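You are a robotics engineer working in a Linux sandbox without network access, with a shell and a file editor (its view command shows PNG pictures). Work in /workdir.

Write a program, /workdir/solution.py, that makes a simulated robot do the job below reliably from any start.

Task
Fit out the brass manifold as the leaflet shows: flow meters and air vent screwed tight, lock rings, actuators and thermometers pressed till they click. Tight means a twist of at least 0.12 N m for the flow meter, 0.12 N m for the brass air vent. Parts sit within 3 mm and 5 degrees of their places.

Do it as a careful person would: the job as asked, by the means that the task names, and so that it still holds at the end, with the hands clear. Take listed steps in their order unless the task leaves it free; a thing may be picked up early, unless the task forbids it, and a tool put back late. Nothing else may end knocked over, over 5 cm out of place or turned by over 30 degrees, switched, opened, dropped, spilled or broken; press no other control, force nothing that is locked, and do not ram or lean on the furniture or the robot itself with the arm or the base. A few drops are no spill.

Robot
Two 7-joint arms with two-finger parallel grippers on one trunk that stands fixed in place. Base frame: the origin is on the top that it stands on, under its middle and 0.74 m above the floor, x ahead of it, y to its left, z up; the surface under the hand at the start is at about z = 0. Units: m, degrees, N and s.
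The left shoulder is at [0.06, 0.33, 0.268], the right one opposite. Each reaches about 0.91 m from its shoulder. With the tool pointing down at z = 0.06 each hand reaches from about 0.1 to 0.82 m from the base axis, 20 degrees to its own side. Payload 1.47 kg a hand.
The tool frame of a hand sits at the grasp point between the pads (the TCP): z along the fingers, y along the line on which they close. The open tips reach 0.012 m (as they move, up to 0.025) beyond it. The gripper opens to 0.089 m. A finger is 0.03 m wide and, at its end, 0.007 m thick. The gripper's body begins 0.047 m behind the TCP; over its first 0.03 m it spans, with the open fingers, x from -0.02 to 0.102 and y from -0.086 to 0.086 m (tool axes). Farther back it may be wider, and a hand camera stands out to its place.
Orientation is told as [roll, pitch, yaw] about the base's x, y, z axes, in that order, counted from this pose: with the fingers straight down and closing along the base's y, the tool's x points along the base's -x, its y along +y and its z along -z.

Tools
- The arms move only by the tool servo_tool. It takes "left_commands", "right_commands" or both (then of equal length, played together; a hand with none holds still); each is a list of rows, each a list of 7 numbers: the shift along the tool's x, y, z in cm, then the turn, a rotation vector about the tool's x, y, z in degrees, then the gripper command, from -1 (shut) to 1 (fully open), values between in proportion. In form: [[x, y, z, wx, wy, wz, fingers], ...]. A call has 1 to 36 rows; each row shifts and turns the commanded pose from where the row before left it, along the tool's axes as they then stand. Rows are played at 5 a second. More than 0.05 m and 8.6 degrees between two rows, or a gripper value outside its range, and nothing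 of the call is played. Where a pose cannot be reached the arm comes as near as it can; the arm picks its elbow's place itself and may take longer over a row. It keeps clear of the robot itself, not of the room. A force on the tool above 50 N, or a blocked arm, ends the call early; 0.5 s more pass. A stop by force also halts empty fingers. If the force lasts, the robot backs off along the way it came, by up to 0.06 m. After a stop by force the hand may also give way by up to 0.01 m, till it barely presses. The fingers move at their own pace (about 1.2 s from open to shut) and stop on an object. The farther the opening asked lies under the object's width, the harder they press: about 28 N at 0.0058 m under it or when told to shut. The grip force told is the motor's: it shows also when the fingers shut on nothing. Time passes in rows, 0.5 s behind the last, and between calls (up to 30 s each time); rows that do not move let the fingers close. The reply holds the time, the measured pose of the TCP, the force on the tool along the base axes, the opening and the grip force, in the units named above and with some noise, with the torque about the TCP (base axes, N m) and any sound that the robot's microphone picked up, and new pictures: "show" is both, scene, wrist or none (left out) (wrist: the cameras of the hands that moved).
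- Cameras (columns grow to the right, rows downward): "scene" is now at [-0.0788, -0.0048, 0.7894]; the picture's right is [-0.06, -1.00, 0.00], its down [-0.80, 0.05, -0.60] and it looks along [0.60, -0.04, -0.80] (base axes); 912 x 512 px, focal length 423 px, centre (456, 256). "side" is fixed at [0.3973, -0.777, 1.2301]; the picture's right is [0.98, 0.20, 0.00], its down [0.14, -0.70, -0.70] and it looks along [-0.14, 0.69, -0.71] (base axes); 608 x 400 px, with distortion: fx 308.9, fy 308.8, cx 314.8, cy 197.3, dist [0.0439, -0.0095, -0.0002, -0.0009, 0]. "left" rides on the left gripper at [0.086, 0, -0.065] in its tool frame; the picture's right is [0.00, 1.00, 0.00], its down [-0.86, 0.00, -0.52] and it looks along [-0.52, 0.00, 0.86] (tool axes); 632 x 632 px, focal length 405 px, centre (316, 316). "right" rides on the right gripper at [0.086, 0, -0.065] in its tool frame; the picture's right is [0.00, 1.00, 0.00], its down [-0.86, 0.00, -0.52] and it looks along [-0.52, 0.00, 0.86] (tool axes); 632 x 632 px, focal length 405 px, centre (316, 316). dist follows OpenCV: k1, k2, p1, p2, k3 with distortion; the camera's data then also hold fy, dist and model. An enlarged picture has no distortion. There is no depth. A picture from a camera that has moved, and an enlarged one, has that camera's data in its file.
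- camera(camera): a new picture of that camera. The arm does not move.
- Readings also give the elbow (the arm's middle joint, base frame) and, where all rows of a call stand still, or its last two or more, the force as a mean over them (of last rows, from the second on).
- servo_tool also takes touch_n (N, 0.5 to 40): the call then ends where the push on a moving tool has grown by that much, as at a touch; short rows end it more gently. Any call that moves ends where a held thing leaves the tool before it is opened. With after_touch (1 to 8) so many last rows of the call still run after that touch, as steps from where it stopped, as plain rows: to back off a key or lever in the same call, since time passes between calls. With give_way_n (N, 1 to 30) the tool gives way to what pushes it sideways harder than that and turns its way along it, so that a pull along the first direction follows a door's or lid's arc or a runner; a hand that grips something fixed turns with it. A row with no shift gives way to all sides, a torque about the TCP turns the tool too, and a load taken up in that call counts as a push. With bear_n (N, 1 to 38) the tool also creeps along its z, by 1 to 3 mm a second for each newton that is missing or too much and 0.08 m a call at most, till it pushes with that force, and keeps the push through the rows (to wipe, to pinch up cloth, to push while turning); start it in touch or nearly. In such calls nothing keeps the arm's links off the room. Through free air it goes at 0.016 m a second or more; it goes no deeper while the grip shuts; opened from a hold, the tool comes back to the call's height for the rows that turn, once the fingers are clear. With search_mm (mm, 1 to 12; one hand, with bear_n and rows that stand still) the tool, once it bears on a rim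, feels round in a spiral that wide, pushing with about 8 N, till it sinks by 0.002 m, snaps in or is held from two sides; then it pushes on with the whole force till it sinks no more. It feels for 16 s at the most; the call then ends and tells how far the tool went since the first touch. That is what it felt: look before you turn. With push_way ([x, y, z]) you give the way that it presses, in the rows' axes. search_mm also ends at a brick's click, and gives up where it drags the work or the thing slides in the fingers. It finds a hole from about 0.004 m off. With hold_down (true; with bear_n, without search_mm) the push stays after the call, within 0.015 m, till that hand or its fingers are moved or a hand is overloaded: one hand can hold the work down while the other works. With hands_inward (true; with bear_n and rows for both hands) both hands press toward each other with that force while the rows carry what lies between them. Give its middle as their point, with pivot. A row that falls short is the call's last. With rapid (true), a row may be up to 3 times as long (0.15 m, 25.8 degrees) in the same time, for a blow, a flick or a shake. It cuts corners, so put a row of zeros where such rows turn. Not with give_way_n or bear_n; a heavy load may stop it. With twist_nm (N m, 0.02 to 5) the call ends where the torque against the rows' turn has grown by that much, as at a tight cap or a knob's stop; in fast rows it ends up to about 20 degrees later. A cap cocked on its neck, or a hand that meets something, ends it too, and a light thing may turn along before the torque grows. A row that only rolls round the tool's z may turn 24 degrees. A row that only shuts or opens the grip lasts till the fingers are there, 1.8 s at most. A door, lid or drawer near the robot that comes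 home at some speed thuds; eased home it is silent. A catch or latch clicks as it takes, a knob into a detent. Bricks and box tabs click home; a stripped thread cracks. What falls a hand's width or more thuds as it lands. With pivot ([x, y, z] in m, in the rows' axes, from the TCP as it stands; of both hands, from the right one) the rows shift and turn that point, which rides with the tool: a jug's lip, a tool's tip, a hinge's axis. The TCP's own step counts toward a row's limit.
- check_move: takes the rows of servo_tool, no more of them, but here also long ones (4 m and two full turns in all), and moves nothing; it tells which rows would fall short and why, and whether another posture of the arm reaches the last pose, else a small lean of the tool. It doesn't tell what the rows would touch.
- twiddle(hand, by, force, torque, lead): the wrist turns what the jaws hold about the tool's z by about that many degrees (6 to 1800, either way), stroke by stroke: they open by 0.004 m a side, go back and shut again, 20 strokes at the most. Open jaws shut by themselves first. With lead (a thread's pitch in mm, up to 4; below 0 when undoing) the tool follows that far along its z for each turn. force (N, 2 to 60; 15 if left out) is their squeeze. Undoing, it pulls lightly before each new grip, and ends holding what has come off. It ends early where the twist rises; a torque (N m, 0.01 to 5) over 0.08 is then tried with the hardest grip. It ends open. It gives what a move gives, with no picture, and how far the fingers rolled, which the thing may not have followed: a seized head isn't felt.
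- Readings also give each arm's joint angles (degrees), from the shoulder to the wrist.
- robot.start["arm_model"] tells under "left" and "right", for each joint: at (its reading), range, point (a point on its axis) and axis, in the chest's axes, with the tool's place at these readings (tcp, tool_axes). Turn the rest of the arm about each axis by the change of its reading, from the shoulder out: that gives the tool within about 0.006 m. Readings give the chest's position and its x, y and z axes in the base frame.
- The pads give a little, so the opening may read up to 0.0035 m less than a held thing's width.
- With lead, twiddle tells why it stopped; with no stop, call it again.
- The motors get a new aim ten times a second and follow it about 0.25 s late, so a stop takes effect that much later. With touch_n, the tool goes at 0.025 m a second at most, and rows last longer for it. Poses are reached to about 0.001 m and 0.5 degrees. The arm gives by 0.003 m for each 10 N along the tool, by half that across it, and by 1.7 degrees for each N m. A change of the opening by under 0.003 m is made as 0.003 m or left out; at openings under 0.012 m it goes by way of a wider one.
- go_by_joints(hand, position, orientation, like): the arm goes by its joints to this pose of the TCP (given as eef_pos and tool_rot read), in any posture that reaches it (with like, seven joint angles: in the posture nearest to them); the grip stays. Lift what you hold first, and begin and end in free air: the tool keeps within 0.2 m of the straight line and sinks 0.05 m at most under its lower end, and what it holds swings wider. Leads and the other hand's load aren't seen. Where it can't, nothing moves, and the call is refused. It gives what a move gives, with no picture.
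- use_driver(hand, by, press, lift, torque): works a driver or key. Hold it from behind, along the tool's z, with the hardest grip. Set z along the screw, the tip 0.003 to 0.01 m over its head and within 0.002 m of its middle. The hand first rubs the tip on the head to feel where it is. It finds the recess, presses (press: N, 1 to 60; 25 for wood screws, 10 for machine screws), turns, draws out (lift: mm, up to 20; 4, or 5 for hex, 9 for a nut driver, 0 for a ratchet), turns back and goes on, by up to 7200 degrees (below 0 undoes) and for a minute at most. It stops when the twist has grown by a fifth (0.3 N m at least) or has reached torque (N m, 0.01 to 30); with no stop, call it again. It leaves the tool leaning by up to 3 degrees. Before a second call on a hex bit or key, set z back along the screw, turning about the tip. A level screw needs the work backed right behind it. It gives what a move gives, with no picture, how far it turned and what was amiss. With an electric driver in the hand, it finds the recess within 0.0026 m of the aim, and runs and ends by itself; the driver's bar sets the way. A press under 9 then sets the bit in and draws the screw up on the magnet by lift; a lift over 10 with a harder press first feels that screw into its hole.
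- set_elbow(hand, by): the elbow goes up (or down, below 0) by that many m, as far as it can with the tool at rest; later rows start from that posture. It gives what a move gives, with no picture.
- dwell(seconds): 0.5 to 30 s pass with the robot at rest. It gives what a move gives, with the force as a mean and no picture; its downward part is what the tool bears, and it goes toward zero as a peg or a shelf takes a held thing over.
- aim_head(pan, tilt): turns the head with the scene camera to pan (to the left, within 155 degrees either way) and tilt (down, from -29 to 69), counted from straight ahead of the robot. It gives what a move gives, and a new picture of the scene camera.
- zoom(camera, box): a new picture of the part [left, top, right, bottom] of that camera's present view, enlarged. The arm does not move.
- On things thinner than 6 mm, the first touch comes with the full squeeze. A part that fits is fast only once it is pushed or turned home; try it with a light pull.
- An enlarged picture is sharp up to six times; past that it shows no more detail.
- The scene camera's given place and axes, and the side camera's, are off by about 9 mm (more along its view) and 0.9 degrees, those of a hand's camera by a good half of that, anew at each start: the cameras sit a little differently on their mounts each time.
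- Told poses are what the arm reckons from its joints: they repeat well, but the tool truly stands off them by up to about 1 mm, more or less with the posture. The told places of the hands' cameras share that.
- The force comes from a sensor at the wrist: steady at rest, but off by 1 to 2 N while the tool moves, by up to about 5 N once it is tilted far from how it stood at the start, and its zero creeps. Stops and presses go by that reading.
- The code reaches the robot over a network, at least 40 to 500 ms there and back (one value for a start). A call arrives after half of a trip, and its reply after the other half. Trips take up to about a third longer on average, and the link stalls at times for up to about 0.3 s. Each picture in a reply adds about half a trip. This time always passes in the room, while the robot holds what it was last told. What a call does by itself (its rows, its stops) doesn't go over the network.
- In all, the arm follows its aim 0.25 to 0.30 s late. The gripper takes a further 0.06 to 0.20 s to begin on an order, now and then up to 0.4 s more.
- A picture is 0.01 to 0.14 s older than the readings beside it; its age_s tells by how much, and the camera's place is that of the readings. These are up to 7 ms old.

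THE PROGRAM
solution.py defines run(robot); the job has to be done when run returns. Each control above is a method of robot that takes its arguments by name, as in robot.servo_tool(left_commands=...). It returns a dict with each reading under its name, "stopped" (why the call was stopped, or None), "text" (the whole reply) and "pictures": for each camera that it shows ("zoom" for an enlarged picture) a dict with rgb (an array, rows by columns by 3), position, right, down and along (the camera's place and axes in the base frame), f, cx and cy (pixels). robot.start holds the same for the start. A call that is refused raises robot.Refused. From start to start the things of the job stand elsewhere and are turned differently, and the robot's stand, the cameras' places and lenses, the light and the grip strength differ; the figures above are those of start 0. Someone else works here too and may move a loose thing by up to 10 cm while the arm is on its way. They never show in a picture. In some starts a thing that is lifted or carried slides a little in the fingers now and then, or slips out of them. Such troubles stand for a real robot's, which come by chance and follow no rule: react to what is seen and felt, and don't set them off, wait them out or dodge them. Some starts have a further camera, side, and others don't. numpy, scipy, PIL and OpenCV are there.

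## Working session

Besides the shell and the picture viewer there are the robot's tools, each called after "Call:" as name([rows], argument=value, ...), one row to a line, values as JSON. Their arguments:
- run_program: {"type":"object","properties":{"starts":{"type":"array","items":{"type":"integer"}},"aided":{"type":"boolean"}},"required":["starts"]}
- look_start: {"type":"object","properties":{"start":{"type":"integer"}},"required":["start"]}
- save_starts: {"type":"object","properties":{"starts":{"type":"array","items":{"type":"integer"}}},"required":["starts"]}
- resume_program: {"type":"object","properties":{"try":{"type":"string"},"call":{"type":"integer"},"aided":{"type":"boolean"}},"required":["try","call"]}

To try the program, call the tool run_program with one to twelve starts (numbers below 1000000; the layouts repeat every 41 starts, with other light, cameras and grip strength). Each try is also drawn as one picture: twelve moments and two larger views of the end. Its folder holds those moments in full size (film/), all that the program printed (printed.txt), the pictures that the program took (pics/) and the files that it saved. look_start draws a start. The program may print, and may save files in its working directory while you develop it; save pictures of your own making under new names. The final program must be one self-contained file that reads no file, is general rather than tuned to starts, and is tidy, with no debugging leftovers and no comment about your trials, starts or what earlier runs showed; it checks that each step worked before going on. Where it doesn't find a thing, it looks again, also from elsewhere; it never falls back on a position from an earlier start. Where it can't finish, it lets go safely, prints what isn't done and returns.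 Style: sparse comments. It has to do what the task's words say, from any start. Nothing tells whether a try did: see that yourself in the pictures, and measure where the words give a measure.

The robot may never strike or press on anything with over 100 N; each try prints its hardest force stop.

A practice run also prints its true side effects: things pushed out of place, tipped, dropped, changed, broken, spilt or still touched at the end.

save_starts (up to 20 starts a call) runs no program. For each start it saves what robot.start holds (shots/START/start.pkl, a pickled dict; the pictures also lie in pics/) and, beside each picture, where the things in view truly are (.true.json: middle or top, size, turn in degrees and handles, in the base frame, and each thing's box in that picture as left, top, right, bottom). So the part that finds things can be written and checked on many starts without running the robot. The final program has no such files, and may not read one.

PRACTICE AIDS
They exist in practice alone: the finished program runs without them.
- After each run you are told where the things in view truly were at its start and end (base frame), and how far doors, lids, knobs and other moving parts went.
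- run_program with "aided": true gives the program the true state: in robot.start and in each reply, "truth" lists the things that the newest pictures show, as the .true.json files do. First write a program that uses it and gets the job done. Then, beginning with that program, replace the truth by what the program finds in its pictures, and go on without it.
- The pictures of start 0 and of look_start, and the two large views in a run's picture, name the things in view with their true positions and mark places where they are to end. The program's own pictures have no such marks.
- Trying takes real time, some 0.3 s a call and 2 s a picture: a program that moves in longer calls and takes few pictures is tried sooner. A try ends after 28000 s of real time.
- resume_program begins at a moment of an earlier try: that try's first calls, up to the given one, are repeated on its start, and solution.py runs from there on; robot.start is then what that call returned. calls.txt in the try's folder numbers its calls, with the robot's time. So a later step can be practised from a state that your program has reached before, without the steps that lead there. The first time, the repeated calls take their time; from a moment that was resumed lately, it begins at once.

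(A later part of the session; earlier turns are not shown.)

```bash
cd /workdir && ls && wc -l src/*.py src_v7/*.py src_v6/*.py && cat dev/build.sh && diff -r src_v6 src_v7 | head -120
```

```text
__pycache__
dev
pics
runs
shots
solution.py
src
src_v1
src_v2
src_v3
src_v4
src_v5
src_v6
src_v7
start0
v
   227 src/a_geom.py
   113 src/b_kit.py
   175 src/c_view.py
   222 src/d_world.py
   413 src/e_arm.py
   416 src/f_job.py
   227 src_v7/a_geom.py
   113 src_v7/b_kit.py
   175 src_v7/c_view.py
   216 src_v7/d_world.py
   398 src_v7/e_arm.py
   390 src_v7/f_job.py
   227 src_v6/a_geom.py
   113 src_v6/b_kit.py
   175 src_v6/c_view.py
   216 src_v6/d_world.py
   395 src_v6/e_arm.py
   390 src_v6/f_job.py
  4601 total
#!/bin/sh
cd /workdir; cat src/[a-y]_*.py "$@" > solution.py; python3 -m py_compile solution.py && wc -l solution.py
diff -r src_v6/e_arm.py src_v7/e_arm.py
14c14,15
<     sizes = ((15.5, 7.2, 0, 45), (9, 14.5, 8, 45), (13, 22, 44, 52), (13, 32, 52, 62), (13, 42, 62, 100))
---
>     sizes = ((15.5, 7.2, 0, 45), (9, 14.5, 8, 45), (13, 22, 44, 52), (13, 32, 52, 62), (13, 36, 62, 80),
>              (7, min(50, 87 - inner), 62, 100))
19,20c20,23
< HAND_BODY = np.vstack([box.shell(0.011) for box in (Box((-22, 22), (-45, 45), (-80, -47)), Box((22, 103), (-46, 46), (-120, -47)),
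<                                                     Box((-42, 42), (-62, 62), (-170, -80)))])
---
> HOUSING = [Box((-21, 28), (-49, 49), (-85, -47)), Box((-27, 32), (-49, 49), (-115, -85)), Box((-37, 37), (-53, 53), (-170, -115)),
>            Box((-57, -27), (-17, 17), (-122, -85))]
> CAMERA_MOUNT = [Box((32, 72), (-8, 8), (-130, -90)), Box((72, 109), (-16, 16), (-102, -63))]
> HAND_BODY = np.vstack([box.shell(0.009) for box in HOUSING + CAMERA_MOUNT])
```

```bash
cd /workdir && diff -r src_v7 src | head -300
```

```text
diff -r src_v7/d_world.py src/d_world.py
195a196,201
>     def crowding(self, part, points):
>         """How closely each point, and the air over it, is hemmed in by things other than the part."""
>         column = points[:, None] + np.outer((0, 0.03, 0.06), UP)
>         walls = [solid for solid in self.solids(part) if solid[0] not in GROUND]
>         return sum((1 - gap(column, [wall], 0.08).min(1) / 0.08) ** 2 for wall in walls)
> 
diff -r src_v7/e_arm.py src/e_arm.py
94a95,109
> def squeezes(kind, frame):
>     """Places round a fallen part, each with a grasp and an opening, from which the fingers catch it as they shut."""
>     hull, middle, width = frame(kind.shape.hull[::2]), frame(kind.shape.middle), min(kind.width, kind.shape.height)
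>     shifts = grid((0.012, 0.012), (0.03, 0.0075), (0.008, 0.004)) + 0.009 * UP
>     for heading, shift, lean in itertools.product(range(0, 360, 15), shifts, (0, 20)):
>         R, grasp = turn(UP * np.radians(heading)), grasp_at(0, width, lean, 0)
>         place = Frame(middle + R @ shift, R)
>         x, y, z = (place * grasp).local(hull).T
>         caught = np.abs(y[(np.abs(x) < 0.015) & (z < reach_of_tips(width) - 0.003)])
>         for opening in (0.04, 0.052, 0.064, 0.076, OPEN) if len(caught) > 0.04 * len(hull) else ():
>             under = np.abs(y[(np.abs(x) < 0.017) & (z < reach_of_tips(opening) + 0.002)])
>             if max(under.max(initial=0) + 0.001, caught.max()) < opening / 2:
>                 yield place, grasp, opening
> 
> 
379c394
<     def stance(self, frame, grasp, opening, part=None):
---
>     def stance(self, frame, grasp, opening, part=None, tools=None):
385c400
<         tools = [tool for tool in tools_at(frame, grasp) if gap(tool(pad_corners(opening)), solids, 0.002).min() > 0.0012]
---
>         tools = [tool for tool in tools or tools_at(frame, grasp) if gap(tool(pad_corners(opening)), solids, 0.002).min() > 0.0012]
diff -r src_v7/f_job.py src/f_job.py
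175a176,187
>     def plan_shove(self, part):
>         """A take that only squares up a boxed-in part and shoves it to where there is more room, or None."""
>         options = list(squeezes(part.kind, part.frame))
>         points = np.reshape([place.p for place, _, _ in options], (-1, 3))
>         costs = self.world.crowding(part, points * [1, 1, 0] + part.middle * UP) + 15 * points[:, 2]
>         for i, arm in itertools.product(np.argsort(costs, kind='stable'), self.nearest(part.middle)):
>             place, grasp, opening = options[i]
>             tool = arm.stance(place, grasp, opening, part, [place * grasp])
>             if tool:
>                 return Take(arm, grasp, opening, tool)
>         return None
> 
192c204
<     def pick(self, part, arm, grasp, opening, tool):
---
>     def shut_on(self, part, arm, opening, tool):
200a213,221
>         return tool
> 
>     def shove(self, part, arm, _, opening, tool):
>         self.shut_on(part, arm, opening, tool)
>         part.state = 'lost'
>         arm.grip(min(OPEN, arm.width + 0.008))
> 
>     def pick(self, part, arm, grasp, opening, tool):
>         tool = self.shut_on(part, arm, opening, tool)
259a281,285
>         for part in parts:
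>             take = self.plan_shove(part)
>             if take:
>                 self.shove(part, *take)
>                 raise Setback(f'the {kind.name} had to be shoved clear')
```

```bash
cd /workdir && mv src src_shove && cp -r src_v7 src && cat src/a_geom.py src/b_kit.py
```

```text
"""Fits out the brass manifold: flow meters, lock rings, air vent, actuators and thermometers."""
import collections
import contextlib
import functools
import itertools

import cv2
import numpy as np
from scipy.spatial.transform import Rotation

HANDS = ('left', 'right')
UP = np.array([0.0, 0.0, 1.0])
STILL = np.zeros(6)
DOWNWARD = np.diag([-1.0, 1.0, -1.0])
PAINTS = ('red', 'blue', 'white', 'black', 'brass')


# ---------------------------------------------------------------- geometry

def unit(v):
    return v / np.maximum(np.linalg.norm(v, axis=-1, keepdims=True), 1e-9)


def turn(vector):
    return cv2.Rodrigues(np.array(vector, float))[0]


def turn_of(matrix):
    return Rotation.from_matrix(matrix).as_rotvec()


def wrap(angle):
    return (angle + np.pi) % (2 * np.pi) - np.pi


def bearing(v):
    return np.arctan2(v[1], v[0])


def angle_between(a, b):
    return np.degrees(np.arccos(np.clip(unit(a) @ unit(b), -1, 1)))


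def swing_onto(a, b):
    """The least turn that takes direction a to direction b."""
    return turn(unit(np.cross(a, b)) * np.radians(angle_between(a, b)))


def grid(*spans):
    """All combinations of steps over the given (half width, step) spans."""
    ticks = [np.arange(-round(half / step), round(half / step) + 1) * step for half, step in spans]
    return np.stack(np.meshgrid(*ticks), -1).reshape(-1, len(spans))


class Frame:
    def __init__(self, p=(0, 0, 0), R=np.eye(3)):
        self.p, self.R = np.array(p, float), np.array(R, float)

    def __call__(self, points):
        return np.asarray(points) @ self.R.T + self.p

    def __mul__(self, other):
        return Frame(self(other.p), self.R @ other.R)

    def local(self, points):
        return (np.asarray(points) - self.p) @ self.R

    def inverse(self):
        return Frame(-self.p @ self.R, self.R.T)

    def shifted(self, by):
        return Frame(self.p + by, self.R)

    def nudged(self, x, pivot=None):
        """Turned by x[3:6] about the pivot or its origin, then shifted by x[:3], all in the outer axes."""
        pivot, R = self.p if pivot is None else pivot, turn(x[3:6])
        return Frame(pivot + R @ (self.p - pivot) + x[:3], R @ self.R)

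    @property
    def axis(self):
        return self.R[:, 2]

    @property
    def tilt(self):
        return angle_between(self.axis, UP)


class Box:
    def __init__(self, xs, ys, zs):
        self.lo, self.hi = np.sort(np.array([xs, ys, zs], float)).T / 1000
        self.middle = (self.lo + self.hi) / 2
        self.size = np.linalg.norm(self.hi - self.middle)

    def distance(self, points):
        d = np.abs(points - self.middle) - (self.hi - self.middle)
        return np.linalg.norm(np.maximum(d, 0), axis=-1) + np.minimum(d.max(-1), 0)

    def shell(self, step):
        ticks = [np.linspace(a, b, int((b - a) / step) + 2) for a, b in zip(self.lo, self.hi)]
        points = np.stack(np.meshgrid(*ticks), -1).reshape(-1, 3)
        return points[self.distance(points) > -1e-6]


class Label:
    """A flat rectangle."""

    def __init__(self, length, width):
        self.half = np.array([length, width, 0]) / 2000

    def outline(self, eye):
        points, tangents = [], []
        for along, side in itertools.product((0, 1), (-1, 1)):
            way, across = np.eye(3)[along], np.eye(3)[1 - along]
            steps = np.arange(0.002 - self.half[along], self.half[along] - 0.001, 0.0015)
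            points.append(side * across * self.half + np.outer(steps, way))
            tangents.append(np.tile(way, (len(steps), 1)))
        return np.vstack(points), np.vstack(tangents)


class Group:
    """Several (shape, frame) members that are looked for as one."""

    def __init__(self, members):
        self.members = members

    def outline(self, eye):
        lines = [(frame, *shape.outline(frame.local(eye))) for shape, frame in self.members]
        return np.vstack([frame(p) for frame, p, _ in lines]), np.vstack([t @ frame.R.T for frame, _, t in lines])

    def patches(self, eye):
        return np.zeros((0, 3)), np.zeros(0, int)


class Lathe:
    """A round body. Rows are (z, radius, paint up to the next row) in mm, from the foot round to the top."""

    def __init__(self, *rows, soft=()):
        self.profile = np.array([row[:2] for row in rows], float) / 1000
        self.paint = [PAINTS.index(row[2]) if row[2] else -1 for row in rows[:-1]]
        self.soft = soft
        self.height, self.radius = self.profile.max(0)
        self.middle = UP * (self.height + self.profile[:, 0].min()) / 2
        self.size = np.hypot(self.height - self.middle[2], self.radius)
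        self.surface = self.skin(0.003)
        self.hull = np.vstack([self.surface[0]] + [r * spokes(24) + z * UP for z, r in self.profile])

    def distance(self, points):
        z, r = points[..., 2], np.hypot(points[..., 0], points[..., 1])
        nearest, inside = np.inf, False
        for (z0, r0), (z1, r1) in zip(self.profile, self.profile[1:]):
            t = np.clip(((z - z0) * (z1 - z0) + (r - r0) * (r1 - r0)) / ((z1 - z0) ** 2 + (r1 - r0) ** 2), 0, 1)
            nearest = np.minimum(nearest, np.hypot(z - z0 - t * (z1 - z0), r - r0 - t * (r1 - r0)))
            if z0 != z1:
                inside = inside ^ (((z > z0) != (z > z1)) & (r < r0 + t * (r1 - r0)))
        return np.where(inside, -nearest, nearest)

    def skin(self, step):
        """Points on the surface, their normals and their paints."""
        points, normals, paints = [], [], []
        for a, b, paint in zip(self.profile, self.profile[1:], self.paint):
            n = max(1, round(np.linalg.norm(b - a) / step))
            dz, dr = unit(b - a)
            for z, r in a + np.outer((np.arange(n) + 0.5) / n, b - a):
                out = spokes(max(6, round(2 * np.pi * r / step)))
                points.append(r * out + z * UP)
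                normals.append(dz * out - dr * UP)
                paints += [paint] * len(out)
        return np.vstack(points), np.vstack(normals), np.array(paints)

    def patches(self, eye):
        """Painted points that face the eye, and their paints."""
        points, normals, paints = self.surface
        facing = np.flatnonzero((np.sum(normals * unit(eye - points), 1) > 0.3) & (paints >= 0))
        facing = facing[::len(facing) // 150 + 1]
        facing = facing[self.shows(points[facing], eye)]
        return points[facing], paints[facing]

    def shows(self, points, eye):
        steps = np.r_[0.0015, 0.003:2 * self.size:0.003]
        rays = points[:, None] + steps[:, None] * unit(eye - points)[:, None]
        return self.distance(rays).min(1) > -0.0003

    def outline(self, eye, step=0.002):
        """Points and tangents of the rims and silhouette lines that show from the eye."""
        points, tangents = [], []
        slopes = np.diff(self.profile, axis=0)
        for i, (z, r) in enumerate(self.profile[:-1]):
            out = spokes(max(16, round(2 * np.pi * r / step)))
            if i in self.soft or r == 0:
                facing = [dz * (out @ eye - r) - dr * (eye[2] - z) > 0 for dz, dr in slopes[[max(i - 1, 0), i]]]
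                out = out[facing[0] != facing[1]]
            points.append(r * out + z * UP)
            tangents.append(out[:, [1, 0, 2]] * [-1, 1, 0])
        away = max(np.hypot(*eye[:2]), 1e-6)
        for (z0, r0), (z1, r1) in zip(self.profile, self.profile[1:]):
            if z1 - z0 < 0.0015:
                continue
            cosine = (r0 + (r1 - r0) / (z1 - z0) * (eye[2] - z0)) / away
            n = max(1, round((z1 - z0) / step))
            for side in (-1, 1) if abs(cosine) < 0.9 else ():
                a = bearing(eye) + side * np.arccos(cosine)
                out = np.array([np.cos(a), np.sin(a), 0])
                line = (r1 - r0) * out + (z1 - z0) * UP
                points.append(r0 * out + z0 * UP + np.outer((np.arange(n) + 0.5) / n, line))
                tangents.append(np.tile(unit(line), (n, 1)))
        points, tangents = np.vstack(points), np.vstack(tangents)
        keep = self.shows(points, eye)
        return points[keep], tangents[keep]


def spokes(n):
    a = (np.arange(n) + 0.5) * 2 * np.pi / n
    return np.stack([np.cos(a), np.sin(a), 0 * a], 1)


def gap(points, solids, limit=0.03):
    """Distance from each point to the nearest of the (shape, frame) solids, up to the limit."""
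    flat = points.reshape(-1, 3)
    best = np.full(len(flat), float(limit))
    for shape, frame in solids:
        d = flat - frame(shape.middle)
        near = np.flatnonzero(np.einsum('ij,ij->i', d, d) < (shape.size + limit) ** 2)
        if len(near):
            best[near] = np.minimum(best[near], shape.distance(frame.local(flat[near])))
    return best.reshape(points.shape[:-1])


# ---------------------------------------------------------------- the kit, in mm and in the axes of its board

def at(x, y, z):
    return Frame(np.array([x, y, z]) / 1000)


class Kind:
    """A sort of part. Heights on it are counted from its foot."""

    def __init__(self, name, shape, paint, clarity, grip, seat, crown=None, racked=None, lies=()):
        self.name, self.shape, self.paint = name, shape, PAINTS.index(paint)
        self.clarity = clarity  # the score of a good match in a picture
        self.width, self.pinch, *self.band = np.array(grip) / 1000
        self.entry, self.rest, self.home = np.array(seat) / 1000  # the foot meets the seat, rests in it, is fast
        self.screwed = crown is None
        self.crown = crown and np.array(crown) / 1000  # opening and height at which finger tips press it down
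        self.racked = racked and racked / 1000
        self.lies = lies  # rises of its axis, in degrees, at which it stays put on a floor


def thermometer(paint):
    shape = Lathe((0, 0, ''), (0, 3.8, ''), (18, 3.8, paint), (18, 18.6, paint), (20, 20.3, paint), (31.4, 20.4, paint),
                  (32.3, 18.8, paint), (32.5, 17.1, 'white'), (32.5, 0, ''), soft=(2, 3, 4, 5, 6))
    return Kind(paint + ' thermometer', shape, paint, 0.82, grip=(40.8, 26, 20, 31.4), seat=(109, 104, 91), crown=(26, 32.5),
                racked=20, lies=(47, 0, -90))


METER = Kind('flow meter',
             Lathe((0, 0, 'brass'), (0, 7.5, 'brass'), (11.5, 7.5, 'black'), (11.5, 12.6, 'black'), (27.2, 12.6, 'black'),
                   (27.5, 8.2, 'white'), (60.9, 8.2, 'red'), (63.4, 8.1, 'white'), (65.7, 8, 'white'), (69.3, 5, 'white'),
                   (69.3, 0, ''), soft=(8,)),
             'white', 0.62, grip=(25.6, 25, 11.5, 27.2), seat=(101.5, 97.5, 90.3), racked=15, lies=(90, -3))
RING = Kind('lock ring',
            Lathe((0, 9.3, 'red'), (0, 13.4, 'red'), (13.2, 13.4, 'red'), (14, 12.6, 'red'), (14, 8.6, 'red'), (0, 9.3, ''),
                  soft=(2, 3)),
            'red', 0.76, grip=(26.8, 8.5, 0, 13.2), seat=(160, 119, 117.3), crown=(19, 14), lies=(90, 0))
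VENT = Kind('air vent',
            Lathe((0, 0, 'brass'), (0, 7.5, 'brass'), (11.5, 7.5, 'brass'), (11.5, 11, 'brass'), (17.8, 11, 'brass'),
                  (17.8, 17.4, 'brass'), (44, 17.4, 'brass'), (46, 18.8, 'brass'), (51, 18.6, 'brass'), (53, 17.3, 'brass'),
                  (53.2, 4.7, 'black'), (62.8, 4.7, 'black'), (62.8, 0, ''), soft=(2, 3, 4, 6, 7, 8, 9)),
            'brass', 0.55, grip=(37.6, 33, 18, 51), seat=(101.5, 95.5, 90.3), racked=15, lies=(90, 2))
ACTUATOR = Kind('actuator',
                Lathe((0, 0, ''), (0, 20.7, ''), (14.2, 21.5, 'white'), (44.6, 21.4, 'white'), (48.3, 19, 'white'),
                      (50.8, 10, 'blue'), (53.9, 10, 'blue'), (53.9, 0, ''), soft=(3, 4)),
                'white', 0.77, grip=(42.8, 28, 14, 44.6), seat=(107.5, 96, 94), crown=(24, 50.5), lies=(90, 0, -90))
RED_THERMOMETER, BLUE_THERMOMETER = thermometer('red'), thermometer('blue')
KINDS = (METER, RING, VENT, ACTUATOR, RED_THERMOMETER, BLUE_THERMOMETER)

FLOW, RETURN, LOOPS, VENT_PORT, WELLS = -55, 55, (-50, 0, 50), 116, -116
LEAFLET = ([(METER, FLOW, y) for y in LOOPS[::-1]] + [(RING, FLOW, y) for y in LOOPS[::-1]] + [(VENT, FLOW, VENT_PORT)]
           + [(ACTUATOR, RETURN, y) for y in LOOPS] + [(RED_THERMOMETER, FLOW, WELLS), (BLUE_THERMOMETER, RETURN, WELLS)])

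PORT = Lathe((-12, 15, ''), (0, 15, ''), (0, 8.3, ''), (-12, 8.3, ''), soft=(0,))
VALVE = Lathe((-18, 14, ''), (-3.3, 14, ''), (0, 11.5, ''), (0, 0, ''), soft=(0,))
WELL = Lathe((-20, 11, ''), (0, 11, ''), (0, 4.5, ''), (-20, 4.5, ''), soft=(0,))
SEATS = ([(PORT, at(FLOW, y, 101.4)) for y in LOOPS + (VENT_PORT,)] + [(VALVE, at(RETURN, y, 107.5)) for y in LOOPS]
         + [(WELL, at(x, WELLS, 109.1)) for x in (FLOW, RETURN)])
LABELS = [(Label(26, 16), at(x, -90, 89.5)) for x in (FLOW, RETURN)]

TABLE = Box((-600, 300), (-600, 600), (-40, 0))
BOARD = Box((-140, 140), (-380, 380), (0, 12))
PLATE = Box((-95, 95), (-155, 155), (0, 16))
GROUND = [TABLE, BOARD, PLATE]
RACKS = [Box((-110, 110), (-250, -210), (0, 26)), Box((-30, 90), (295, 335), (0, 38))]
FLOORS = [(box, Frame()) for box in GROUND + RACKS]
BARS = [Box((x - 17, x + 17), (-135, 145), (55, 89)) for x in (FLOW, RETURN)]
FITTINGS = ([Box((x - 20, x + 20), (-162, -135), (52, 92)) for x in (FLOW, RETURN)]
            + [Box((x - 12, x + 12), (-62, 62), (16, 55)) for x in (FLOW, RETURN)]
            + [Box((-90, 90), (y - 11, y + 11), (16, 55)) for y in (-85, 85)])
FIXTURES = FLOORS + [(box, Frame()) for box in BARS + FITTINGS] + SEATS


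class LeafletZone:
    """The room on the robot's side of the board that the leaning leaflet may take up."""
    middle, size = np.array([-0.3, 0, 0.13]), 0.42

    @staticmethod
    def distance(points):
        x, y, z = np.moveaxis(points, -1, 0)
        return np.max([(x + 0.15 + 0.6 * z) / 1.17, z - 0.27, np.abs(y) - 0.35, -0.47 - x], axis=0)


def floor_under(point):
    return max(box.hi[2] for box, _ in FLOORS if box is TABLE or box.distance(point * [1, 1, 0] + 0.001 * UP) < 0)


def perches(kind):
    """Where on the manifold a part may stand after a fall."""
    flats = [at(x, y, 89.5) for x in (FLOW, RETURN) for y in (-85, -25, 25, 85)]
    return flats + [at(x, y, 1000 * z) for other, x, y in LEAFLET if other is kind for z in (kind.rest, kind.entry)]


def footings(kind, point):
    """Heights at which a part's foot may stand over this point."""
    heights = {floor_under(point)} | {perch.p[2] for perch in perches(kind) if np.abs(perch.p - point)[:2].max() < 0.02}
    return heights | {kind.racked} if kind.racked and floor_under(point) > PLATE.hi[2] else heights


def grounded(kind, frame, way):
    """The part slid a little to or fro along the way, till it just touches the floor."""
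    shifts = np.outer(np.arange(0.015, -0.015, -0.0005), unit(way))
    free = gap(frame(kind.shape.hull[::2]) + shifts[:, None], FLOORS).min(1) > -0.0003
    return frame if free[0] else frame.shifted(shifts[free.argmax() or -1])


def resting(kind, spot, rise, step=15):
    """A part on the floor, its middle over the spot and its axis rising by so many degrees, headed every way in turn."""
    for heading in range(0, 360, step if abs(rise) < 90 else 360):
        R = turn(UP * np.radians(heading)) @ turn([0, np.radians(90 - rise), 0])
        lowest = (kind.shape.hull @ R[2]).min()
        yield Frame((spot - R @ kind.shape.middle) * [1, 1, 0] + UP * (floor_under(spot) - lowest), R)
```

```bash
cd /workdir && cat src_v7/c_view.py src_v7/d_world.py
```

```text
# ---------------------------------------------------------------- pictures

def soft_step(x):
    return 1 / (1 + np.exp(-np.clip(x, -30, 30)))


class View:
    """A hand camera's picture, the camera's frame, and the (shape, frame) solids of the hand in the camera's axes."""

    def __init__(self, picture, camera, hand):
        self.rgb, self.camera, self.hand = picture['rgb'], camera, hand
        self.focal, self.centre = picture['f'], np.array([picture['cx'], picture['cy']]) - 0.5
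        self.image = cv2.GaussianBlur(self.rgb.astype('f4'), (0, 0), 0.7)
        self.size = np.array(self.rgb.shape[1::-1])
        self.edge_maps, self.paints = {}, None

    def lens(self, points):
        return self.centre + self.focal * points[..., :2] / np.maximum(points[..., 2:], 1e-3)

    def pixels(self, points):
        return self.lens(self.camera.local(points))

    def on_level(self, pixels, z):
        rays = np.c_[(pixels - self.centre) / self.focal, np.ones(len(pixels))] @ self.camera.R.T
        return self.camera.p + rays * (z - self.camera.p[2]) / np.minimum(rays[:, 2:], -1e-3)

    def shows(self, points, solids, camera=None):
        camera = camera or self.camera
        uv = self.lens(camera.local(points))
        keep = np.all((uv > 4) & (uv < self.size - 5), -1)
        if keep.any():
            ways = camera.p - points[keep]
            steps = np.arange(0.002, np.clip(np.linalg.norm(ways, axis=1).max() - 0.03, 0.01, 0.5), 0.004)
            rays = points[keep][:, None] + steps[:, None] * unit(ways)[:, None]
            solids = [solid for solid in solids if solid[0] not in GROUND]
            keep[keep] = gap(rays, solids + [(s, camera * f) for s, f in self.hand], 0).min(1) > -0.0004
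        return keep

    def sample(self, image, uv, *layer):
        u, v = np.moveaxis(np.clip(np.rint(uv), 0, self.size - 1).astype(int), -1, 0)
        return image[(v, u, *layer)]

    def tints(self):
        """Brightness, redness and blueness, as logarithms."""
        r, g, b = cv2.split(np.log(self.image + 8))
        return np.dstack([(r + g + b) / 3, r - g, b - g])

    def sort_paints(self, wood):
        light, redness, blueness = cv2.split(self.tints() - np.float32(wood))
        red = soft_step((redness - 0.3) / 0.05) * soft_step((blueness + 0.22) / 0.04)
        blue = soft_step((blueness - redness - 0.65) / 0.08)
        plain = (1 - red) * (1 - blue)
        white = plain * soft_step((blueness - redness - 0.13) / 0.03) * soft_step((light + 0.65) / 0.1)
        black = plain * soft_step((-0.75 - light) / 0.1)
        brass = plain * soft_step((-0.1 - blueness) / 0.04)
        self.paints = np.dstack([red, blue, white, black, brass])

    def edge_map(self, spread):
        """For eight directions, how plainly an edge runs across that direction near each pixel."""
        if spread not in self.edge_maps:
            image = cv2.GaussianBlur(np.log(self.image + 20), (0, 0), 0.7)
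            gx, gy = (cv2.Sobel(image, -1, *d, scale=1 / 8) for d in ((1, 0), (0, 1)))
            xx, xy, yy = (cv2.transform(g, np.ones((1, 3), 'f4')) for g in (gx * gx, gx * gy, gy * gy))
            layers = []
            for a in np.arange(8) * np.pi / 4:
                lead = (xx - yy) * float(np.cos(a)) + xy * float(2 * np.sin(a))
                power = np.maximum(2 * lead - (xx + yy), 0)
                layer = cv2.dilate(power / (power + 0.05 ** 2), np.ones((2 * spread - 1,) * 2))
                layers.append(cv2.GaussianBlur(layer, (0, 0), spread))
            self.edge_maps[spread] = np.dstack(layers)
        return self.edge_maps[spread]

    def edges_near(self, uv, normals, reach):
        """Offset along each normal to the strongest edge nearby, and a weight for it."""
        t = np.arange(-reach - 1, reach + 1.01, 0.5)
        along = normals[:, ::-1] * [-1, 1]
        profile = 0
        for side in (-1, 0, 1):
            spots = (uv[:, None] + t[:, None] * normals[:, None] + side * along[:, None]).astype('f4')
            profile += cv2.remap(self.image, spots, None, cv2.INTER_LINEAR, borderMode=cv2.BORDER_REPLICATE) / 3
        slope = np.linalg.norm(profile[:, 2:] - profile[:, :-2], axis=2)
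        before, here, after, t = slope[:, :-2], slope[:, 1:-1], slope[:, 2:], t[2:-2]
        peaks = np.where((here > before) & (here >= after), here * np.exp(-(t / reach) ** 2), 0)
        best = np.arange(len(uv)), peaks.argmax(1)
        bend = np.minimum(before[best] - 2 * here[best] + after[best], -1e-6)
        contrast = (here[best] / (profile.mean((1, 2)) + 20)) ** 2
        weight = np.where(peaks[best] > 0, contrast / (contrast + 0.08 ** 2), 0)
        return t[best[1]] + np.clip(0.25 * (before[best] - after[best]) / bend, -0.5, 0.5), weight


class Sighting:
    """A shape in one view, among solids that may hide it. place(x) gives the frames of the camera and the shape."""

    def __init__(self, view, shape, place, solids):
        self.view, self.shape, self.place, self.solids = view, shape, place, solids

    def trace(self, x):
        camera, frame = self.place(x)
        points, tangents = self.shape.outline(frame.local(camera.p))
        patches, paints = self.shape.patches(frame.local(camera.p))
        keep = self.view.shows(frame(np.vstack([points, patches])), self.solids, camera)
        lined, painted = keep[:len(points)], keep[len(points):]
        self.points, self.tangents, self.share = points[lined], tangents[lined], lined.mean()
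        self.patches, self.paints = patches[painted], paints[painted]
        return len(self.points) >= 20

    def pixels(self, x, points):
        camera, frame = self.place(x)
        return self.view.lens((camera.inverse() * frame)(points))

    def slopes(self, x, points):
        uv = self.pixels(x, points)
        return uv, np.stack([(self.pixels(x + d, points) - uv) / 1e-5 for d in np.eye(len(x)) * 1e-5], -1)

    def normals(self, x):
        way = self.pixels(x, self.points + 1e-4 * self.tangents) - self.pixels(x, self.points)
        return unit(way)[:, ::-1] * [1, -1]

    def paint_score(self, uv):
        if not len(self.paints):
            return 1.0
        weights = np.bincount(self.paints)[self.paints] ** -0.5
        return self.view.sample(self.view.paints, uv, self.paints) @ weights / weights.sum()

    def scan(self, x, offsets, spread):
        """The best of x + offsets by the picture's edges and paints, and its score."""
        if not self.trace(x):
            return x, 0.0
        n, normals = len(self.points), self.normals(x)
        layer = np.rint(np.arctan2(normals[:, 1], normals[:, 0]) * 8 / np.pi).astype(int) % 8
        uv, slopes = self.slopes(x, np.vstack([self.points, self.patches]))
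        scores = []
        for batch in np.array_split(offsets, len(offsets) // 1000 + 1):
            moved = uv + np.tensordot(batch, slopes, (1, 2))
            edges = self.view.sample(self.view.edge_map(spread), moved[:, :n], layer).mean(-1)
            scores.append(edges * (0.2 + 0.8 * self.paint_score(moved[:, n:])))
        scores = np.concatenate(scores)
        return x + offsets[scores.argmax()], scores.max()

    def score(self, x):
        """How much of the outline lies on edges, and how well the paints agree."""
        if not self.trace(x):
            return 0.0, 0.0
        offset, weight = self.view.edges_near(self.pixels(x, self.points), self.normals(x), 2.5)
        return np.mean(weight * np.exp(-(offset / 1.6) ** 2)), self.paint_score(self.pixels(x, self.patches))


def refine(sightings, x, sigma, reaches=(4, 3, 2, 2)):
    """Robust least squares on the outlines' edges, with a prior of zero +- sigma on the unknowns."""
    prior = np.diag(1 / np.square(sigma))
    sightings = [sighting for sighting in sightings if sighting.trace(x)]
    for reach in reaches if sightings else ():
        rows, misses = [], []
        for sighting in sightings:
            normals, (uv, slopes) = sighting.normals(x), sighting.slopes(x, sighting.points)
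            rows.append(np.einsum('pi,pij->pj', normals, slopes))
            misses.append(sighting.view.edges_near(uv, normals, reach))
        A, (b, weight) = np.vstack(rows), np.hstack(misses)
        step = np.zeros(len(x))
        for scale in np.geomspace(reach, reach / 4, 5):
            B = A.T * weight / (1 + ((b - A @ step) / scale) ** 2) / 2
            step = np.linalg.solve(B @ A + prior, B @ b - prior @ x)
        x = x + step
    return x


def offsets(x=0, y=0, z=0, rx=0, ry=0, rz=0, step=1, turn_step=1):
    """A grid of nudges, given by half widths and steps in mm and degrees."""
    return grid(*[(half / 1000, step / 1000) for half in (x, y, z)], *[np.radians([half, turn_step]) for half in (rx, ry, rz)])


def spread(mm, degrees):
    return np.r_[np.broadcast_to(mm, 3) / 1000, np.radians(np.broadcast_to(degrees, 3))]


# ---------------------------------------------------------------- what is where

CLEAR, FOUND, STILL_THERE = 0.8, 0.6, 0.5
LEANING = (20, -20, 45, -45, 65)


class Setback(Exception):
    """A step didn't go as planned; the job looks again and tries anew."""


class DeadEnd(Setback):
    """A setback that more goes will hardly mend."""


class Part:
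    def __init__(self, kind, frame):
        self.kind, self.frame = kind, frame
        self.state = 'loose'  # or held, lost, seated, fast

    @property
    def middle(self):
        return self.frame(self.kind.shape.middle)


class World:
    def __init__(self):
        self.parts = []
        self.wood = np.array([4.9, 0.19, -0.32])

    def solids(self, without=None):
        placed = [part for part in self.parts if part.state not in ('held', 'lost') and part is not without]
        return FIXTURES + [(part.kind.shape, part.frame) for part in placed]

    def ceiling(self):
        return max(frame.p[2] + max(0, frame.axis[2] * shape.height)
                   for shape, frame in self.solids() if isinstance(shape, Lathe))

    def of(self, state, kind=None):
        return [part for part in self.parts if part.state == state and kind in (None, part.kind)]

    def balance(self, view):
        """Sorts the view's paints against the colour of the bare board."""
        points = np.c_[grid((0.13, 0.013), (0.37, 0.0185)), np.full(21 * 41, BOARD.hi[2])]
        points = points[PLATE.distance(points) > 0.005]
        points = points[view.shows(points, self.solids())]
        if len(points) > 20:
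            self.wood = np.median(view.sample(view.tints(), view.pixels(points)), 0)
        view.sort_paints(self.wood)

    def manifold(self, view, place):
        members = SEATS + LABELS + [(part.kind.shape, part.frame) for part in self.of('fast')]
        return Sighting(view, Group(members), lambda x: (place(x), Frame()), self.solids())

    def align(self, view, wide=False):
        """The shift of the camera at which the manifold fits the picture, or None."""
        sighting = self.manifold(view, lambda x: view.camera.nudged(x, 0.1 * UP))
        if wide:
            x = sighting.scan(STILL, offsets(18, 18, rz=4, step=2, turn_step=1), 3)[0]
            x = sighting.scan(x, offsets(4, 4, 8, rz=1, step=1, turn_step=0.5), 2)[0]
            x = refine([sighting], x, spread(20, (1, 1, 5)), (5, 4, 3, 2, 2))
        else:
            x = sighting.scan(STILL, offsets(2.5, 2.5, step=0.5), 1)[0]
            x = refine([sighting], x, spread((2, 2, 0.7), 0.02))
        return x if sighting.score(x)[0] > 0.4 and len(sighting.points) > 60 else None

    def guesses(self, view):
        """Frames of the kit that would explain a pair of red and blue patches as the bars' labels."""
        _, redness, blueness = cv2.split(view.tints())
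        spots = []
        for mask in ((redness > 0.55) & (blueness > -0.55), blueness - redness > 0.2):
            _, _, stats, centres = cv2.connectedComponentsWithStats(mask.astype('u1'))
            points = view.on_level(centres[1:], LABELS[0][1].p[2])
            area = stats[1:, 4] * (view.camera.local(points)[:, 2] / view.focal) ** 2
            spots.append(points[(area > 1.5e-4) & (area < 7e-4)])
        pairs = [(abs(np.linalg.norm(blue - red) - 0.11), red, blue) for red, blue in itertools.product(*spots)]
        for miss, red, blue in sorted(pairs, key=lambda pair: pair[0])[:8]:
            if miss < 0.012:
                R = turn(UP * bearing(blue - red))
                yield Frame((red + blue) / 2 - R @ (LABELS[0][1].p + LABELS[1][1].p) / 2, R)

    def sighting(self, view, kind, frame, without=None):
        pivot = frame(kind.shape.middle)
        return Sighting(view, kind.shape, lambda x: (view.camera, frame.nudged(x, pivot)), self.solids(without))

    def match(self, kind, sighting, x, sigma):
        """Refines a scanned part; gives its frame and how sure that is, 1 for a good match."""
        x = refine([sighting], x, sigma)
        edges, paints = sighting.score(x)
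        return sighting.place(x)[1], edges * paints * min(1, 2 * sighting.share) / kind.clarity

    def match_loose(self, view, kind, frame, part=None):
        """The same for a part near this frame: standing upright or, if that fits badly, lying or leaning anyhow."""
        ray, best = frame(kind.shape.middle) - view.camera.p, (frame, 0)
        for drop in sorted((z - frame.p[2] for z in footings(kind, frame.p)), key=abs):
            if frame.tilt < 8 and abs(drop) < 0.016 and best[1] < CLEAR:
                sighting = self.sighting(view, kind, Frame(frame.p + ray * drop / ray[2]), part)
                fit = self.match(kind, sighting, sighting.scan(STILL, offsets(6, 6), 2)[0], spread((10, 10, 0.3), 0.3))
                best = fit if fit[1] > best[1] else best
        if best[1] < CLEAR:
            sighting = self.sighting(view, kind, frame, part)
            x = sighting.scan(STILL, offsets(4, 4, 0, 10, 10, 10, step=2, turn_step=5), 2)[0]
            frame = grounded(kind, self.match(kind, sighting, x, spread((10, 10, 3), (10, 10, 15)))[0], ray)
            fit = self.match(kind, self.sighting(view, kind, frame, part), STILL, spread((3, 3, 0.5), (2, 2, 5)))
            best = fit if fit[1] > best[1] + 0.15 else best
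        return best

    def follow(self, view, part):
        """Measures a known part anew. True if it is there, False if not, None if it can't be seen."""
        sighting = self.sighting(view, part.kind, part.frame, part)
        if not sighting.trace(STILL) or sighting.share < 0.5:
            return None
        frame, sure = self.match_loose(view, part.kind, part.frame, part)
        if sure > STILL_THERE:
            part.frame = frame
        return bool(sure > STILL_THERE)

    def in_seat(self, view, part, seat, enough=STILL_THERE):
        """Measures the part anew if it shows in the seat, however deep or cocked, and tells whether it does."""
        kind, fits = part.kind, []
        for z in np.linspace(kind.home, min(kind.entry, kind.rest + 0.006), 4):
            sighting = self.sighting(view, kind, Frame(np.r_[seat.p[:2], z]), part)
            x = sighting.scan(STILL, offsets(1, 1, 3, step=0.5), 2)[0]
            fits.append(self.match(kind, sighting, x, spread((0.3, 0.3, 5), (0.7, 0.7, 0.1))))
        if max(sure for _, sure in fits) < FOUND:
            for lean in offsets(rx=15, ry=15, turn_step=7.5):
                sighting = self.sighting(view, kind, seat.nudged(lean), part)
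                x = sighting.scan(STILL, offsets(2, 2, 4, 3, 3, turn_step=3), 2)[0]
                fits.append(self.match(kind, sighting, x, spread((1, 1, 5), (4, 4, 0.1))))
        frame, sure = max(fits, key=lambda fit: fit[1])
        if sure < enough or np.linalg.norm((frame.p - seat.p)[:2]) > 0.005 or frame.p[2] < kind.home - 0.003:
            return False
        part.frame = frame
        return True

    def leads(self, view, kind):
        """Places with the kind's paint that nothing known accounts for."""
        mask = (view.paints[..., kind.paint] > 0.5).astype('u1')
        for shape, frame in [(s, view.camera * f) for s, f in view.hand] + self.solids():
            if shape not in GROUND + RACKS:
                points = view.camera.local(frame(shape.hull if isinstance(shape, Lathe) else shape.shell(0.02)))
                points = points[points[:, 2] > 0.02]
                if len(points) > 3:
                    cv2.fillConvexPoly(mask, cv2.convexHull(view.lens(points).astype('i4')), 0)
        v, u = np.nonzero(cv2.erode(mask, np.ones((2, 2))))
        points = view.on_level(np.c_[u, v], BOARD.hi[2] + 0.5 * kind.shape.height)
        points = points[BOARD.distance(points * [1, 1, 0]) < 0.05]
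        cells, index = np.unique(np.rint(points[:, :2] / 0.025), axis=0, return_inverse=True)
        area = np.bincount(index.ravel(), (view.camera.local(points)[:, 2] / view.focal) ** 2, len(cells))
        return [np.r_[cell * 0.025, 0] for cell in cells[area > 3e-5]]

    def postures(self, view, kind, rises):
        """Frames to search round for a part of the kind with its axis at one of these rises."""
        spots = self.leads(view, kind)
        frames = [frame for spot in spots for rise in rises if rise < 90 for frame in resting(kind, spot, rise)]
        if 90 in rises:
            frames += [Frame(spot + z * UP) for spot in spots for z in footings(kind, spot) if z < 0.05] + perches(kind)
        if rises is LEANING:
            tops = [top.p for shape, top in SEATS if shape is not WELL]
            frames += [frame.shifted(UP * (top[2] - PLATE.hi[2] - 0.003)) for top in tops for frame in resting(kind, top, 0)]
        return frames

    def vacant(self, kind, frame):
        solids = [solid for solid in self.solids() if solid not in FLOORS]
        twins = [other for shape, other in solids if shape is kind.shape and np.linalg.norm(other.p - frame.p) < 0.01]
        return not twins and np.mean(gap(frame(kind.shape.hull), solids) < -0.003) < 0.15

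    def search(self, view, kind, rises):
        """The frame at which a part of the kind that isn't yet known shows best, and how sure that is, the less if fallen."""
        sightings = [self.sighting(view, kind, frame) for frame in self.postures(view, kind, rises)]
        tries = [(*sighting.scan(STILL, offsets(20, 20, step=2.5), 3), sighting) for sighting in sightings]
        tries.sort(key=lambda attempt: -attempt[1])
        frames = [sighting.place(x)[1] for x, score, sighting in tries if score and sighting.share > 0.5]
        frames = itertools.islice((frame for frame in frames if self.vacant(kind, frame)), 10)
        fits = [self.match_loose(view, kind, frame) for frame in frames]
        doubt = 0.25 if rises is LEANING else 0.15
        fits = [(frame, sure - doubt * (frame.tilt > 3)) for frame, sure in fits if self.vacant(kind, frame)]
        return max(fits, key=lambda fit: fit[1], default=(None, 0))

    def way_out(self, part):
        """The least sideways shift after which the part can be lifted straight up from under the bars."""
        path = part.frame(part.kind.shape.hull[::3]) + np.arange(0.01, 0.09, 0.01)[:, None, None] * UP
        solids = [solid for solid in self.solids(part) if solid not in FLOORS and part.frame.p[2] < 0.07]
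        shifts = sorted(offsets(24, 24, step=6)[:, :3], key=np.linalg.norm)
        return next((shift for shift in shifts if gap(path + shift, solids).min() > -0.001), shifts[0])

    def clear_spots(self, part):
        """A few places on the board, apart from each other, with the most room round them."""
        spots = np.c_[grid((0.09, 0.01), (0.32, 0.01)), np.full(19 * 65, BOARD.hi[2] + 0.004)]
        room = gap(spots, [solid for solid in self.solids(part) if solid[0] not in (TABLE, BOARD)], 0.07)
        room = np.minimum(room, (BOARD.hi - np.abs(spots))[:, :2].min(1))
        while room.max() > 0.02:
            spot = spots[room.argmax()]
            room[np.linalg.norm(spots - spot, axis=1) < 0.07] = 0
            yield spot

    def missing(self, kind):
        return sum(step[0] is kind for step in LEAFLET) > sum(part.kind is kind and part.state != 'lost' for part in self.parts)

    def update(self, view, kinds=(), passes=1):
        """Follows the loose parts, then looks for those that are lost or, of the given kinds, not yet seen."""
        for part in self.of('loose'):
            if self.follow(view, part) is False:
                part.state = 'lost'
        for kind in KINDS:
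            while self.missing(kind) and (kind in kinds or self.of('lost', kind)):
                frame, sure = None, 0
                for rises in ({90}, set(kind.lies) - {90}, LEANING)[:passes]:
                    if sure < FOUND + 0.1:
                        frame, sure = max((frame, sure), self.search(view, kind, rises), key=lambda fit: fit[1])
                if sure < FOUND:
                    break
                lost = sorted(self.of('lost', kind), key=lambda part: np.linalg.norm(part.frame.p - frame.p))
                if lost:
                    lost[0].frame, lost[0].state = frame, 'loose'
                else:
                    self.parts.append(Part(kind, frame))
```

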